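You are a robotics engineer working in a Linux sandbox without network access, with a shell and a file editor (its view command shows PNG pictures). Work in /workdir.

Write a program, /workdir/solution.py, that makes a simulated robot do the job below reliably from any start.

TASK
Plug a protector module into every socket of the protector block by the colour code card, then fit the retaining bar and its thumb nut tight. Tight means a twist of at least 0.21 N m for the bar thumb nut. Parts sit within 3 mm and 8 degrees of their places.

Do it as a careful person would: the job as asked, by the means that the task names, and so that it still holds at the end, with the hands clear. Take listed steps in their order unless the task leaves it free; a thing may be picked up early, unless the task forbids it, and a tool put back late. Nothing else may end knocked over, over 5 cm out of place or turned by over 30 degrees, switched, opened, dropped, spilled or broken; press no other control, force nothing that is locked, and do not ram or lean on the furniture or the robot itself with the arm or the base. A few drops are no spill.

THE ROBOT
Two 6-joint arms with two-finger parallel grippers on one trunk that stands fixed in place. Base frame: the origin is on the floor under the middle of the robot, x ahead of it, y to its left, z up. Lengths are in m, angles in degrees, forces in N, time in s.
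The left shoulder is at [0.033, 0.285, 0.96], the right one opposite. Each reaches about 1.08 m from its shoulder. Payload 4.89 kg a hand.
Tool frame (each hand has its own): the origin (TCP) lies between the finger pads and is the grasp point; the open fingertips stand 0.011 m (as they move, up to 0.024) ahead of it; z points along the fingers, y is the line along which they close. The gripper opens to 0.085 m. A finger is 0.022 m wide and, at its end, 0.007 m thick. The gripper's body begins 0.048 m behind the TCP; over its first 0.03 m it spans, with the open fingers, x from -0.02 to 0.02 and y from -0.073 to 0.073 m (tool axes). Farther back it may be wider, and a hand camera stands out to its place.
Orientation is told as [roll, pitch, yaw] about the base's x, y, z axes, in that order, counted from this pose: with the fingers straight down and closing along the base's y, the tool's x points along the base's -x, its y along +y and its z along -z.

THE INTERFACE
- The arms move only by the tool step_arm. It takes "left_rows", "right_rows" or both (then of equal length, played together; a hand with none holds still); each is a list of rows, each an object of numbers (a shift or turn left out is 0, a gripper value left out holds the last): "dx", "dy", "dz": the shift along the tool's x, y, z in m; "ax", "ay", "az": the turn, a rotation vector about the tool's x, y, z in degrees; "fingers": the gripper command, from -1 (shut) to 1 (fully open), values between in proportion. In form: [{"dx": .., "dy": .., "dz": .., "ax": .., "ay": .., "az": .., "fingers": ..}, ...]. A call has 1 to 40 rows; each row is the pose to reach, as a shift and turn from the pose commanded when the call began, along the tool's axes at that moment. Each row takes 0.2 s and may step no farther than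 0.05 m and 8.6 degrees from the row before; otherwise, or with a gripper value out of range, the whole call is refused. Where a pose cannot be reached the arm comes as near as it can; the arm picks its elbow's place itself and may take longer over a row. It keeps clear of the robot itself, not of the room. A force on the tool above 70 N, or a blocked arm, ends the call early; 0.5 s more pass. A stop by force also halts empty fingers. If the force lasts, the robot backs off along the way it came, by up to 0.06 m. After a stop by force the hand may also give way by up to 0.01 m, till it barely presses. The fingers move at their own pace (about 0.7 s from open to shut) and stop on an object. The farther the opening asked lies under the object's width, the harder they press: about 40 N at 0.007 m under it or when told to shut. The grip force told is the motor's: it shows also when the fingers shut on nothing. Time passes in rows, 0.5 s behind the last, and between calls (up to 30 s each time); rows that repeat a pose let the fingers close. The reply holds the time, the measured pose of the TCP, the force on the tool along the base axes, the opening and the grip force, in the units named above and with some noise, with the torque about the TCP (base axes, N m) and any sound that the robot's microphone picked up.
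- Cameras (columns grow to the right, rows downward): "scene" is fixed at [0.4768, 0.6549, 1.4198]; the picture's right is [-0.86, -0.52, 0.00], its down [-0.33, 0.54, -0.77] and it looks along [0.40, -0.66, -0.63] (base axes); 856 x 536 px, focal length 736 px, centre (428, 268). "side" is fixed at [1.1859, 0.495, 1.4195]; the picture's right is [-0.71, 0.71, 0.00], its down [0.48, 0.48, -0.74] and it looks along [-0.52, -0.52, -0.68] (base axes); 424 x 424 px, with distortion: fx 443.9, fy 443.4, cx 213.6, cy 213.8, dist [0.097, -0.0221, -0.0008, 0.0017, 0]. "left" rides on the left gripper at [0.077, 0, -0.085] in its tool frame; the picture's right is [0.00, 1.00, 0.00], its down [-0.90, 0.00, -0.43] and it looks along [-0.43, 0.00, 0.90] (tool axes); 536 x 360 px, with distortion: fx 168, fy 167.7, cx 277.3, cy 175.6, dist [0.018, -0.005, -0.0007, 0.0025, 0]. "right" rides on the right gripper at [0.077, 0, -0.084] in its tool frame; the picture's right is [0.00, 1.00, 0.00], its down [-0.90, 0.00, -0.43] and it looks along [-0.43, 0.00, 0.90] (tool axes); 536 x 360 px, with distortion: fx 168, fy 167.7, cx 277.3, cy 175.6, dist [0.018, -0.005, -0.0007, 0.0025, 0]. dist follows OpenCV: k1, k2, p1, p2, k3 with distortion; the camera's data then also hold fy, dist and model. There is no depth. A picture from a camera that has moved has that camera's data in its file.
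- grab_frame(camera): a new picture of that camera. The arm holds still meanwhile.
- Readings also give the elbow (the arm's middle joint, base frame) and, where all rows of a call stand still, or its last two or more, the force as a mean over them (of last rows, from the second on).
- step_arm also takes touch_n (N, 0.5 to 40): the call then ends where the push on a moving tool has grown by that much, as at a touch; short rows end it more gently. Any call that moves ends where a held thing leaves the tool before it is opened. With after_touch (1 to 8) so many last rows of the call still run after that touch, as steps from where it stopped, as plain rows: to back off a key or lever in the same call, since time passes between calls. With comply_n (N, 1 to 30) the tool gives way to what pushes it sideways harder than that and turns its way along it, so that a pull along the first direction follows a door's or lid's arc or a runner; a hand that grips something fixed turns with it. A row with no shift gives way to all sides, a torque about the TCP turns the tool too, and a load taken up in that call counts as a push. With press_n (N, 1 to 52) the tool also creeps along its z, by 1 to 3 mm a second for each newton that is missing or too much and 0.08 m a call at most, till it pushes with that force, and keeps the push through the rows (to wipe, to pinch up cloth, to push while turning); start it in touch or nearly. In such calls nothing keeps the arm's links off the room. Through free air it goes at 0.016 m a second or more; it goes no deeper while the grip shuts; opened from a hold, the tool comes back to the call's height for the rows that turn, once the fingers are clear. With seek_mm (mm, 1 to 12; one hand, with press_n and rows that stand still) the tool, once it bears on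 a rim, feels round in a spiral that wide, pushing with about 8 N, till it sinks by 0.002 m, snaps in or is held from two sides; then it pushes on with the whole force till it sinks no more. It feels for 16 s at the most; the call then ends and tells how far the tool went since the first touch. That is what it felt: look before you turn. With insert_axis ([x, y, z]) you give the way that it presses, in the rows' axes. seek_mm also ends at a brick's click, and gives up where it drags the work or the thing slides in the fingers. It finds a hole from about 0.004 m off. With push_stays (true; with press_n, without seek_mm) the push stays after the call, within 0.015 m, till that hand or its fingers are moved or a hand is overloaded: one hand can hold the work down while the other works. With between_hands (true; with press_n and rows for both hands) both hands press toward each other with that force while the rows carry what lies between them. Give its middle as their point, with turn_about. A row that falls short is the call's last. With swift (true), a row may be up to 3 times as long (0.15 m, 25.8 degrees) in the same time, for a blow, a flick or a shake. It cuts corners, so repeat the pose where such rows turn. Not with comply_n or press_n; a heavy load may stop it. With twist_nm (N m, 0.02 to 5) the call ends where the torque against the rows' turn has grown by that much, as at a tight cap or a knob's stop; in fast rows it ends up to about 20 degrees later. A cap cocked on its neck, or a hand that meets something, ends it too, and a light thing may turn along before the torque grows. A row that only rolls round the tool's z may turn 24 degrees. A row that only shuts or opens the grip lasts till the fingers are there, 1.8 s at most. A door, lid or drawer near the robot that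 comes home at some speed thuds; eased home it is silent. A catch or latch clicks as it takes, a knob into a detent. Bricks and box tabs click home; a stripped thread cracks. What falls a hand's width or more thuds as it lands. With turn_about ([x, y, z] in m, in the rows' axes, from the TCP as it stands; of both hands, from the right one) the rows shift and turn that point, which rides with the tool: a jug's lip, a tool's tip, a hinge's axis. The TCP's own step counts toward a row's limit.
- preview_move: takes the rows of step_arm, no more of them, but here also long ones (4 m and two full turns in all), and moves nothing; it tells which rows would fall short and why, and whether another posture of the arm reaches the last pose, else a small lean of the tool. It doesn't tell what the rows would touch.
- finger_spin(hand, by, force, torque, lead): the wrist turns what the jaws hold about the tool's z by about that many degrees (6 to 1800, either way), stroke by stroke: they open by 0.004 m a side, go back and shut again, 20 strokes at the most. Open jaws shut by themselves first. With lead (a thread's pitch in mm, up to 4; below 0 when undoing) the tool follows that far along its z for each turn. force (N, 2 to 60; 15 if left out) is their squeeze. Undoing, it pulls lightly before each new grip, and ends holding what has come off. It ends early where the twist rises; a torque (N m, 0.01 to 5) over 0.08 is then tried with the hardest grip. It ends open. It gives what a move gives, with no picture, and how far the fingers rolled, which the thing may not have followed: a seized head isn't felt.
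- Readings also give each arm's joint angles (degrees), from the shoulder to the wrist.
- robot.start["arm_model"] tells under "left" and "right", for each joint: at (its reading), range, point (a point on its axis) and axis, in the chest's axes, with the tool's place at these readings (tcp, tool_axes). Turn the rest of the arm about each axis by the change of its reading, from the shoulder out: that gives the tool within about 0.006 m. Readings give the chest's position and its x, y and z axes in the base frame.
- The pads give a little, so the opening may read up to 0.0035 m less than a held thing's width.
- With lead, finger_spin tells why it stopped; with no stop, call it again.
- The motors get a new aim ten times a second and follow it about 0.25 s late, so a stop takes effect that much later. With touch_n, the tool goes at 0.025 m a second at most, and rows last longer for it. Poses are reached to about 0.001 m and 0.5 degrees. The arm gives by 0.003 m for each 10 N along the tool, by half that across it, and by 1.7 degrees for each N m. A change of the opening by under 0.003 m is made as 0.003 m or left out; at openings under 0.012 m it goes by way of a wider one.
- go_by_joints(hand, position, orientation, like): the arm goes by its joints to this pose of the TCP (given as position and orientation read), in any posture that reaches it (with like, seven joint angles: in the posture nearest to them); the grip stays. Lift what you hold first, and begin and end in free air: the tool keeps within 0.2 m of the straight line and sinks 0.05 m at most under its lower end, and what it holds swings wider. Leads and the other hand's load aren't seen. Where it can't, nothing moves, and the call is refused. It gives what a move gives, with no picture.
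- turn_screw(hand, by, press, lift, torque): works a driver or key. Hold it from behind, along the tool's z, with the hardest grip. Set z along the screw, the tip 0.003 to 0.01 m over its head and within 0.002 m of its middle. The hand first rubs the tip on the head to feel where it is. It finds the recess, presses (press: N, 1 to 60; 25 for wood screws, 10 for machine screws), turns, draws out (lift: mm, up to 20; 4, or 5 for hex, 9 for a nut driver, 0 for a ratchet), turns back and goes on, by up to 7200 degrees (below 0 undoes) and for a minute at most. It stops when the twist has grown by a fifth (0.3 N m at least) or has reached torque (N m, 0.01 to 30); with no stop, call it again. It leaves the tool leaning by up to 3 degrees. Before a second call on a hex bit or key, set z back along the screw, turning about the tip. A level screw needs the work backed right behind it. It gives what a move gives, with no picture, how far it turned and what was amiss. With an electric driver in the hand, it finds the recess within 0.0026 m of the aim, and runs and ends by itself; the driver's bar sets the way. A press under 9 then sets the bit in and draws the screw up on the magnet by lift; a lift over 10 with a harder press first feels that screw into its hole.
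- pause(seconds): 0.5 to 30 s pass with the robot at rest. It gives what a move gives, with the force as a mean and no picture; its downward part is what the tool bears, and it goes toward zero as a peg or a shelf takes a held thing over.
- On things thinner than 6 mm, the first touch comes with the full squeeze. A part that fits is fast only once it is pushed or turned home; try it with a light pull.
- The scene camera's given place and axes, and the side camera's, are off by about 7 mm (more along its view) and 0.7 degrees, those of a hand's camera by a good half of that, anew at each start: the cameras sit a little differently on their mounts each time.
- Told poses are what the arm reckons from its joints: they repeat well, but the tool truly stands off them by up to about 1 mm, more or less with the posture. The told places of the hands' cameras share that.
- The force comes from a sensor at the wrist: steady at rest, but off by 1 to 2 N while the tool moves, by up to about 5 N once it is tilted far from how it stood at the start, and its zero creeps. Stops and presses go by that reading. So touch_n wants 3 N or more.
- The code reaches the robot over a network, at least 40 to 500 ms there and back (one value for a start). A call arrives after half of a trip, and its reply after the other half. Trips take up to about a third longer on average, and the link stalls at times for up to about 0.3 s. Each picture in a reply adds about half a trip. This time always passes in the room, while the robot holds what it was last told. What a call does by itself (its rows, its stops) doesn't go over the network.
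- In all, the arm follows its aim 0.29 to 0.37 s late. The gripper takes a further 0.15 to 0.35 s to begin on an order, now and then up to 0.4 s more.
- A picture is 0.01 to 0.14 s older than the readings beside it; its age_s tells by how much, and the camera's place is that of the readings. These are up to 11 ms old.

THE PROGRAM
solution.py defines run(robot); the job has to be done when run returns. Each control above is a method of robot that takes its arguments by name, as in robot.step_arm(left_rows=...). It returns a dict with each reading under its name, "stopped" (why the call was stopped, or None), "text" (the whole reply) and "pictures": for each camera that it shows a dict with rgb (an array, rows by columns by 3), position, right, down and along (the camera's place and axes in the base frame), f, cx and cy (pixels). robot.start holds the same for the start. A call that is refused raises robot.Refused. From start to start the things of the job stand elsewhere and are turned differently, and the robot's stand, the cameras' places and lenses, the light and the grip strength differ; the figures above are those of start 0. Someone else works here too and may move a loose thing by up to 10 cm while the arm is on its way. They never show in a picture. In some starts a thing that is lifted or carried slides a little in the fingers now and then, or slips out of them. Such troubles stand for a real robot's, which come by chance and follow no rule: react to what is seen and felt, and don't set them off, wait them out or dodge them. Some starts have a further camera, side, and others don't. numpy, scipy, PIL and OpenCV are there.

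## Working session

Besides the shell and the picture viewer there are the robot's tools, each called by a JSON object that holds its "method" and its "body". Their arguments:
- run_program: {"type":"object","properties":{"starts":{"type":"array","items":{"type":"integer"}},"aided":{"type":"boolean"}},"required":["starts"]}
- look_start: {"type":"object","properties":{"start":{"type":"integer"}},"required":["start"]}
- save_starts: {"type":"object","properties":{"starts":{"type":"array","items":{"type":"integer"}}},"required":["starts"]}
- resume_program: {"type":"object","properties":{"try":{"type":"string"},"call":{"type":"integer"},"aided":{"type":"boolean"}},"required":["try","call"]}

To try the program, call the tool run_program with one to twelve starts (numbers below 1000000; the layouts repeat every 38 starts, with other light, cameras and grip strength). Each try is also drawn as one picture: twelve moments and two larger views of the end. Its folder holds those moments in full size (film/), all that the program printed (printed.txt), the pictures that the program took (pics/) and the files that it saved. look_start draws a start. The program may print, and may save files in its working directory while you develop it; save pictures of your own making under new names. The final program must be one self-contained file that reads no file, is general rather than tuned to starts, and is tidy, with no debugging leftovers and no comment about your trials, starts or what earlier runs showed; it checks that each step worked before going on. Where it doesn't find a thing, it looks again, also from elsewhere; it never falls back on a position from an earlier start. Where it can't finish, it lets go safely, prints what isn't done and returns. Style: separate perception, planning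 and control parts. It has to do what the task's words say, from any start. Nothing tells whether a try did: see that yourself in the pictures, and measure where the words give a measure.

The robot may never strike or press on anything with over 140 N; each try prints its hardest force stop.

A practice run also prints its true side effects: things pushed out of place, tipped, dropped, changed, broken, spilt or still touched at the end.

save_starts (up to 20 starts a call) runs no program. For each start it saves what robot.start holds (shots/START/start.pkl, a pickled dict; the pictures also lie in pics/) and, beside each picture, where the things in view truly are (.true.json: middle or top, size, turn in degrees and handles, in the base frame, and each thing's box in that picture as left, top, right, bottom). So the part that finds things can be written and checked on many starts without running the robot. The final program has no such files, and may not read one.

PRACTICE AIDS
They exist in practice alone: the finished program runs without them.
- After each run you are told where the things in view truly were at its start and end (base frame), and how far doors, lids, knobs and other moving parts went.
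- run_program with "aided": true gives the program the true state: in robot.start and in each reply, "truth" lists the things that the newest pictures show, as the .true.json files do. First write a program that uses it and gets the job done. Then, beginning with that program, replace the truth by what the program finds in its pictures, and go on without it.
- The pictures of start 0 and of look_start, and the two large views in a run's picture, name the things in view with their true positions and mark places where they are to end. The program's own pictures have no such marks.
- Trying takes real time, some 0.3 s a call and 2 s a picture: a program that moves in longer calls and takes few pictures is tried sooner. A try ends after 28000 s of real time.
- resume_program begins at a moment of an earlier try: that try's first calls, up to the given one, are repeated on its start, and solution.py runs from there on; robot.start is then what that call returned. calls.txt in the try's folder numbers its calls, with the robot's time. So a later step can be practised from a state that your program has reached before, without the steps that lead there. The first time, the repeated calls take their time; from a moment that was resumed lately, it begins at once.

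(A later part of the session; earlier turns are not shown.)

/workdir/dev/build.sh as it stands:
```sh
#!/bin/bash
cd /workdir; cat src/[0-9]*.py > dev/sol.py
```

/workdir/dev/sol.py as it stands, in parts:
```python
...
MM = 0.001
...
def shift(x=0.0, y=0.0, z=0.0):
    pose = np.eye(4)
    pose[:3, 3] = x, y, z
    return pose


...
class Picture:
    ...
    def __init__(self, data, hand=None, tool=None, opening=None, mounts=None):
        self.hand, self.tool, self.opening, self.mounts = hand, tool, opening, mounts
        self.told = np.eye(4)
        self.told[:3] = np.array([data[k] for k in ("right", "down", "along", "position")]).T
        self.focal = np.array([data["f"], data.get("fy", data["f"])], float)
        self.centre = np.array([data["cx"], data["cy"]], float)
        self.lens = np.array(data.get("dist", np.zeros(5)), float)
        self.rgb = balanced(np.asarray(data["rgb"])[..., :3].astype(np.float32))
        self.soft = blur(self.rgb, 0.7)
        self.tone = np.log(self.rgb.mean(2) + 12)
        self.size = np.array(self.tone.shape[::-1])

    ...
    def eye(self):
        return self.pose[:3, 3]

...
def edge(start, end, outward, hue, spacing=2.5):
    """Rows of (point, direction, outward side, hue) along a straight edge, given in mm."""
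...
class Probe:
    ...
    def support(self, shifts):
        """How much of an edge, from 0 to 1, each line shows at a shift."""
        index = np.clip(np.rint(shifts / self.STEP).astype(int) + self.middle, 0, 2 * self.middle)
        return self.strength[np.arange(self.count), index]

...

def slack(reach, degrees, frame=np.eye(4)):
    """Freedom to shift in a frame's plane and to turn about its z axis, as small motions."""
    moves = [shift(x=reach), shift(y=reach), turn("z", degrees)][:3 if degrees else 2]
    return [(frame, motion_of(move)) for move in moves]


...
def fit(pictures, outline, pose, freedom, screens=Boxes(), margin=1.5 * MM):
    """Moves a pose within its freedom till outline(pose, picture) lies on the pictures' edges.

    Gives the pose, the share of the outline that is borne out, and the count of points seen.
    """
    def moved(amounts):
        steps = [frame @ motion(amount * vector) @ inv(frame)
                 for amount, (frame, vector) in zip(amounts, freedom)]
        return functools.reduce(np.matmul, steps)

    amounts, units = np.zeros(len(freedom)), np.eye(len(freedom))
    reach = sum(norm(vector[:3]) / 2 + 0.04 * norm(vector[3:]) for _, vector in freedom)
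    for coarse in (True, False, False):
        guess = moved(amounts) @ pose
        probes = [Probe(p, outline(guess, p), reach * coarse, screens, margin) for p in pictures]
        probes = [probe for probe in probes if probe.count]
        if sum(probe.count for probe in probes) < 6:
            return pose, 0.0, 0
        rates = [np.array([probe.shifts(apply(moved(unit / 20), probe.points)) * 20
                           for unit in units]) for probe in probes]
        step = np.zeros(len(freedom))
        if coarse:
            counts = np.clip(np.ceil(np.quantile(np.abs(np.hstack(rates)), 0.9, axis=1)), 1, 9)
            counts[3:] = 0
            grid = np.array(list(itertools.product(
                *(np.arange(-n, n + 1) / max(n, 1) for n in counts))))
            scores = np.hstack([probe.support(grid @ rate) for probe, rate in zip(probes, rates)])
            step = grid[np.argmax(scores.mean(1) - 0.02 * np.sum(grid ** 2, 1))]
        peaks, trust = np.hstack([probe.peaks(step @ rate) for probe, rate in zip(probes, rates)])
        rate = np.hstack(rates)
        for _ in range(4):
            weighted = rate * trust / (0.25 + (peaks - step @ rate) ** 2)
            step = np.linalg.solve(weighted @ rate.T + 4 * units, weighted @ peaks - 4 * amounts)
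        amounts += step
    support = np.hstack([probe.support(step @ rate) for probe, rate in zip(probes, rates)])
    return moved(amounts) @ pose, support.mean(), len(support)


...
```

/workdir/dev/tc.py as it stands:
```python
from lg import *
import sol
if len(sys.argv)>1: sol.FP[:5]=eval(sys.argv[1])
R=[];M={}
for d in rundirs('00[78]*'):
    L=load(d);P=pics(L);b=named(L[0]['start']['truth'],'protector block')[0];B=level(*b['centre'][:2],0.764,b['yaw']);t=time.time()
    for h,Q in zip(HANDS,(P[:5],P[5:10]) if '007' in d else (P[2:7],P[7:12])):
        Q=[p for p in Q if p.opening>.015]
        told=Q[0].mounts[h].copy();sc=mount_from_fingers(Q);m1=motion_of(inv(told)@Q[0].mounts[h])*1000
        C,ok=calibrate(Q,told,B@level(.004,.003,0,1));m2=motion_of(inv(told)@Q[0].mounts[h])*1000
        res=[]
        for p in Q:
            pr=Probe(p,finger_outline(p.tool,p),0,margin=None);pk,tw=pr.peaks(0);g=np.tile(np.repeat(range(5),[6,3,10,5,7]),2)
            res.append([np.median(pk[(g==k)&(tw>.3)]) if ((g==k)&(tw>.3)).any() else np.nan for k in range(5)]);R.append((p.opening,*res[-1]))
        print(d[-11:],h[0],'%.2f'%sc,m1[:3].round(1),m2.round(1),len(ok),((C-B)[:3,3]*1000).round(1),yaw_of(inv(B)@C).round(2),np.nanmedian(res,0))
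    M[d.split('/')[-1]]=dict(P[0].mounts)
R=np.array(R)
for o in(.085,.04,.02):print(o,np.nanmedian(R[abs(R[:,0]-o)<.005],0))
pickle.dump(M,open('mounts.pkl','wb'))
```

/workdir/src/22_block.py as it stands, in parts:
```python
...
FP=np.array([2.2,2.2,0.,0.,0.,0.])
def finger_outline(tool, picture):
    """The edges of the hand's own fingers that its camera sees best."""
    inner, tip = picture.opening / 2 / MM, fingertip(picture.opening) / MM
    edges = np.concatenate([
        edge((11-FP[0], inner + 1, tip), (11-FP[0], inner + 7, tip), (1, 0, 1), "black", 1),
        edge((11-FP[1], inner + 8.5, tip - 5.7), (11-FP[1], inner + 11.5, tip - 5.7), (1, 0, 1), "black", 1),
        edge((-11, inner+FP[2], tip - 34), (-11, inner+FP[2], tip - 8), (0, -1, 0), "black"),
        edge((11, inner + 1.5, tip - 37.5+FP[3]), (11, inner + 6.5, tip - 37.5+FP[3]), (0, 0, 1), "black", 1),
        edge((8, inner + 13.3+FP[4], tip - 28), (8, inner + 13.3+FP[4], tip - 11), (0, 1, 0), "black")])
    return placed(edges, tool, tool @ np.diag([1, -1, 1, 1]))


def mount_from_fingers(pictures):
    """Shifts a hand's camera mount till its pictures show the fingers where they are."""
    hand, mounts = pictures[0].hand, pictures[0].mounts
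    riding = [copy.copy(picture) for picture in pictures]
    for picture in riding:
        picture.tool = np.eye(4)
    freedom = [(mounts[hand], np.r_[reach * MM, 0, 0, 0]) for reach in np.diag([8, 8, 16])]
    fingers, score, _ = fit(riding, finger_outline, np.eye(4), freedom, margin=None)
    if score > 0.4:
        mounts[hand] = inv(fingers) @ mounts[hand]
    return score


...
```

View /workdir/v/s.png

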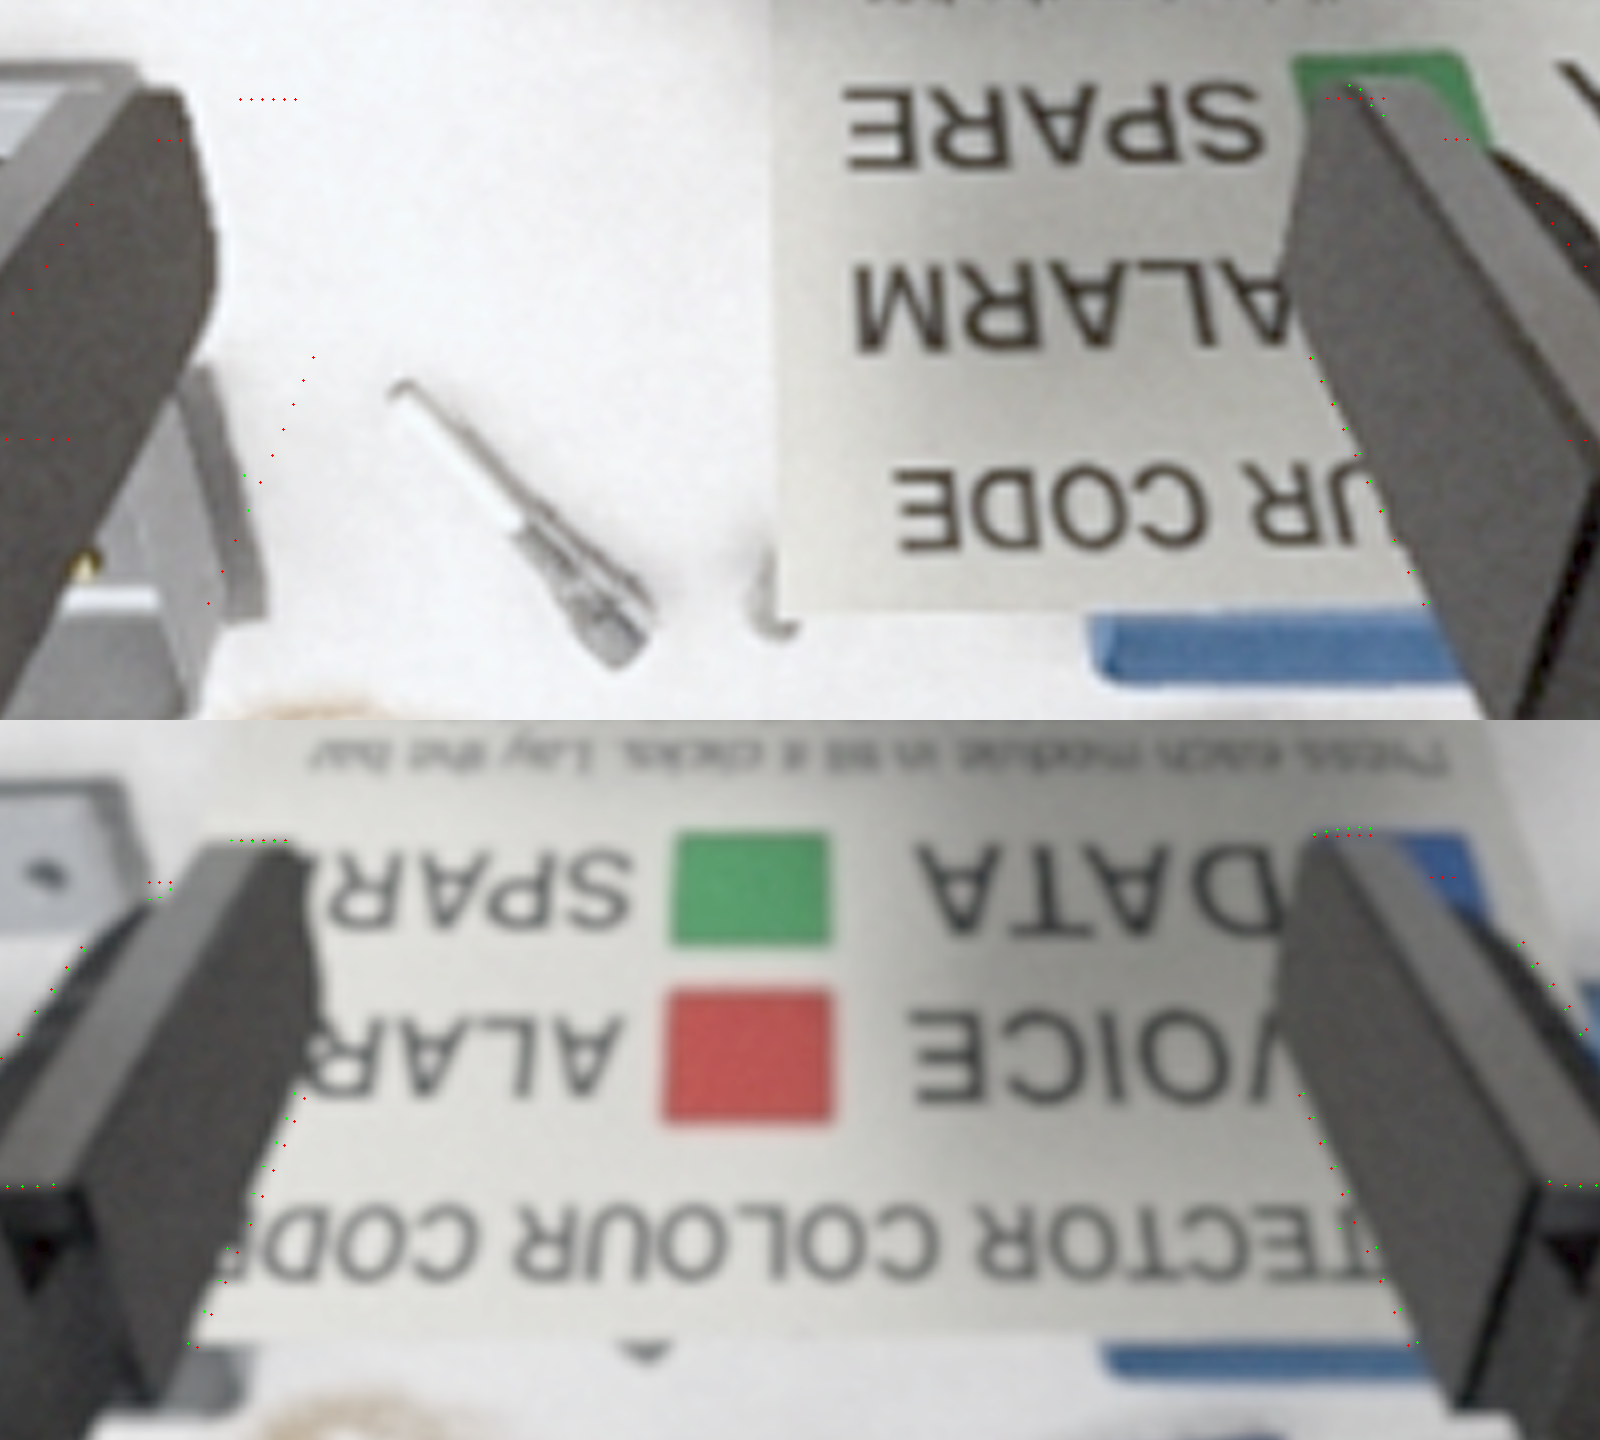

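```bash
cd /workdir/src; python3 - <<'E'
s=open('22_block.py').read()
s=s.replace('''    freedom = [(mounts[hand], np.r_[reach * MM, 0, 0, 0]) for reach in np.diag([8, 8, 16])]
    fingers, score, _ = fit(riding, finger_outline, np.eye(4), freedom, margin=None)
    if score > 0.4:
        mounts[hand] = inv(fingers) @ mounts[hand]
    return score
''','''    freedom = [(mounts[hand], np.r_[reach * MM, 0, 0, 0]) for reach in np.diag([10, 10, 4])]
    fingers = max(fit(riding, finger_outline, shift(*mounts[hand][:3, 2] * depth * MM), freedom,
                      margin=None) for depth in range(-21, 22, 7))
    if fingers.score > 0.4:
        mounts[hand] = inv(fingers.pose) @ mounts[hand]
    return fingers.score
''')
s=s.replace('''        edge((11-FP[1], inner + 8.5, tip - 5.7), (11-FP[1], inner + 11.5, tip - 5.7), (1, 0, 1), "black", 1),
''','''        edge((6, inner+FP[2], tip-FP[1]), (-6, inner+FP[2], tip-FP[1]), (0, -1, 0), "black", 4),
''')
open('22_block.py','w').write(s)
s=open('21_outline.py').read()
s=s.replace('''def slack(reach''','''@dataclass(order=True)
class Fit:
    """A fitted pose, the share of its outline that is borne out, and the count of points seen."""
    score: float
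    pose: np.ndarray = field(compare=False)
    count: int = 0


def slack(reach''')
s=s.replace("return pose, 0.0, 0","return Fit(0.0, pose)").replace("return moved(amounts) @ pose, support.mean(), len(support)","return Fit(support.mean(), moved(amounts) @ pose, len(support))")
s=s.replace('''lies on the pictures' edges.

    Gives the pose, the share of the outline that is borne out, and the count of points seen.
    """''','''lies on the pictures' edges."""''').replace("axis=1)), 1, 9)","axis=1)), 1, 14)")
open('21_outline.py','w').write(s)
E
cd ../dev; ./build.sh; python3 tc.py "[2.2,0,0,0,0]" 2>&1 | grep -v -i -e warn -e print; sed -i 's/self.soft = blur(self.rgb, 0.7)/self.soft = blur(255*(self.rgb\/255)**2, 0.7)/' sol.py;  python3 tc.py "[2.2,0,0,0,0]" 2>&1 | tail -3
```

```text
/007_start1 l 0.65 [-0.  -2.7 -0.7] [ 0.2 -2.2 -0.6  4.2  0.4  2.8] 5 [-0.6 -0.  -0.8] -0.39 [-0.35 -0.68 -0.85  0.18 -0.72]
/007_start1 r 0.68 [ 3.   0.4 -9.4] [ 3.7  0.8 -9.6  3.4 -3.1  7.8] 5 [ 0.5 -0.1  0.3] -0.11 [-0.14 -0.2  -0.48  0.18 -0.63]
/007_start4 l 0.69 [ 3.8 -0.2  2.6] [3.7 0.4 2.6 5.5 1.8 1.6] 5 [-0.2 -0.7  0.5] -0.15 [-0.05 -0.3  -0.44  0.06 -0.5 ]
/007_start4 r 0.73 [-3.   1.4  1.7] [-2.4  1.8  1.6  3.7 -4.5  1.8] 5 [-0.2 -0.3  0.4] -0.17 [-0.14 -0.39 -0.58  0.09 -0.52]
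007_start19 l 0.74 [ 6.  -4.1  0.8] [ 4.9 -3.9  0.8  2.3  8.  -2.9] 5 [-0.4 -0.5  0.5] -0.04 [-0.2  -0.32 -0.51  0.1  -0.43]
007_start19 r 0.62 [2.  1.4 3. ] [ 3.3  1.2  3.4 -2.3 -6.2  7.8] 5 [ 0.4 -1.2 -0.7] 0.09 [-0.13 -0.67 -0.92  0.06 -0.42]
007_start20 l 0.62 [-0.7  1.5  1.3] [-0.5  2.3  0.9  7.5  0.8  7. ] 5 [-0.7 -0.9 -0.2] -0.13 [-0.18 -0.34 -0.66  0.19 -0.77]
007_start20 r 0.65 [ 7.9 -2.9  5.9] [ 8.2 -2.6  5.9  2.3 -2.9 -2.5] 4 [-0.1 -0.4 -0. ] 0.14 [-0.26 -0.45 -0.69  0.18 -0.41]
007_start21 l 0.73 [-1.4 -5.2 -2.3] [-1.5 -4.9 -2.3  2.6  1.1  1.8] 5 [-0.4 -0.9  1.1] -0.51 [-0.25 -0.49 -0.67  0.13 -0.46]
007_start21 r 0.72 [ 1.9 -0.4  2.9] [ 1.6  0.1  2.9  5.2  0.8 -3.3] 5 [ 0.1 -0.3 -0.4] -0.27 [-0.11 -0.2  -0.57  0.08 -0.69]
007_start27 l 0.69 [ 2.1 -2.2 -6.7] [ 3.5 -2.6 -6.6 -4.  -7.7  8. ] 5 [-0.  -0.1  0.7] -0.33 [-0.22 -0.34 -0.54  0.18 -0.54]
007_start27 r 0.66 [5.2 0.9 7. ] [5.  1.4 6.9 3.5 2.7 2.9] 5 [-0.2 -0.4 -0.2] -0.04 [-0.15 -0.31 -0.46  0.08 -0.65]
007_start30 l 0.70 [ 1.5 -2.4 -5.8] [ 2.1 -1.3 -6.5 10.8 -4.6 -0.4] 5 [-0.  -0.5 -0.1] -0.2 [-0.17 -0.22 -0.5   0.22 -1.02]
007_start30 r 0.65 [1.7 0.4 4.2] [0.8 1.3 4.  8.5 8.5 1.4] 5 [ 0.8 -1.7 -0.4] -0.29 [-0.06 -0.37 -0.46  0.12 -0.42]
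007_start36 l 0.75 [ 2.1 -4.1 -3.3] [ 1.  -4.2 -3.2 -1.1  8.1 -1.6] 5 [-0.6 -0.5 -0.3] 0.06 [-0.3  -0.32 -0.49  0.14 -0.45]
007_start36 r 0.73 [-1.3  0.6 -2.8] [-2.   1.1 -2.9  4.3  5.4  0.1] 5 [-0.2 -0.1  0.3] 0.32 [-0.22 -0.33 -0.5   0.16 -0.63]
/008_start0 l 0.67 [ 4.7  3.6 13.4] [ 4.4  3.8 13.3  1.9  4.4  3. ] 4 [ 0.6 -0.1  1.1] 0.07 [-0.23 -0.38 -0.41  0.12 -0.55]
/008_start0 r 0.66 [ 2.9 -2.2 -1.3] [ 2.8 -2.7 -1.1 -5.8 -2.  -6.6] 4 [ 0.1 -0.4  0.3] -0.19 [-0.19 -0.71 -0.71  0.28 -0.49]
/008_start1 l 0.66 [ 0.1 -2.7 -1. ] [ 0.6 -2.4 -0.7  1.6 -1.6  4.5] 4 [-0.4  0.  -0.6] -0.53 [-0.21 -0.65 -0.69  0.15 -0.45]
/008_start1 r 0.67 [ 2.9  0.3 -9.6] [ 3.1  0.6 -9.5  1.8  1.   7.5] 4 [ 0.5 -0.2  0.8] 0.04 [-0.18 -0.3  -0.42  0.11 -0.5 ]
/008_start4 l 0.71 [ 3.9 -0.2  2.5] [3.3 0.3 2.6 4.8 5.2 0.1] 4 [-0.1 -0.6  0.3] 0.05 [-0.1  -0.31 -0.33  0.09 -0.34]
/008_start4 r 0.75 [-3.1  1.4  1.7] [-2.9  1.5  1.8  0.5 -0.8  1. ] 4 [ 0.2 -0.2  0.5] 0.04 [-0.1  -0.28 -0.43  0.13 -0.42]
0.085 [ 0.09 -0.19 -0.34 -0.54  0.15 -0.54]
0.04 [ 0.04 -0.16 -0.21 -0.31  0.07 -0.45]
0.02 [ 0.02 -0.12 -0.43 -0.34  0.04 -0.37]
0.085 [ 0.09 -0.14 -0.23 -0.35  0.11 -0.37]
0.04 [ 0.04 -0.05 -0.12 -0.1   0.03 -0.2 ]
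0.02 [ 0.02 -0.03 -0.14 -0.1  -0.02 -0.12]
```

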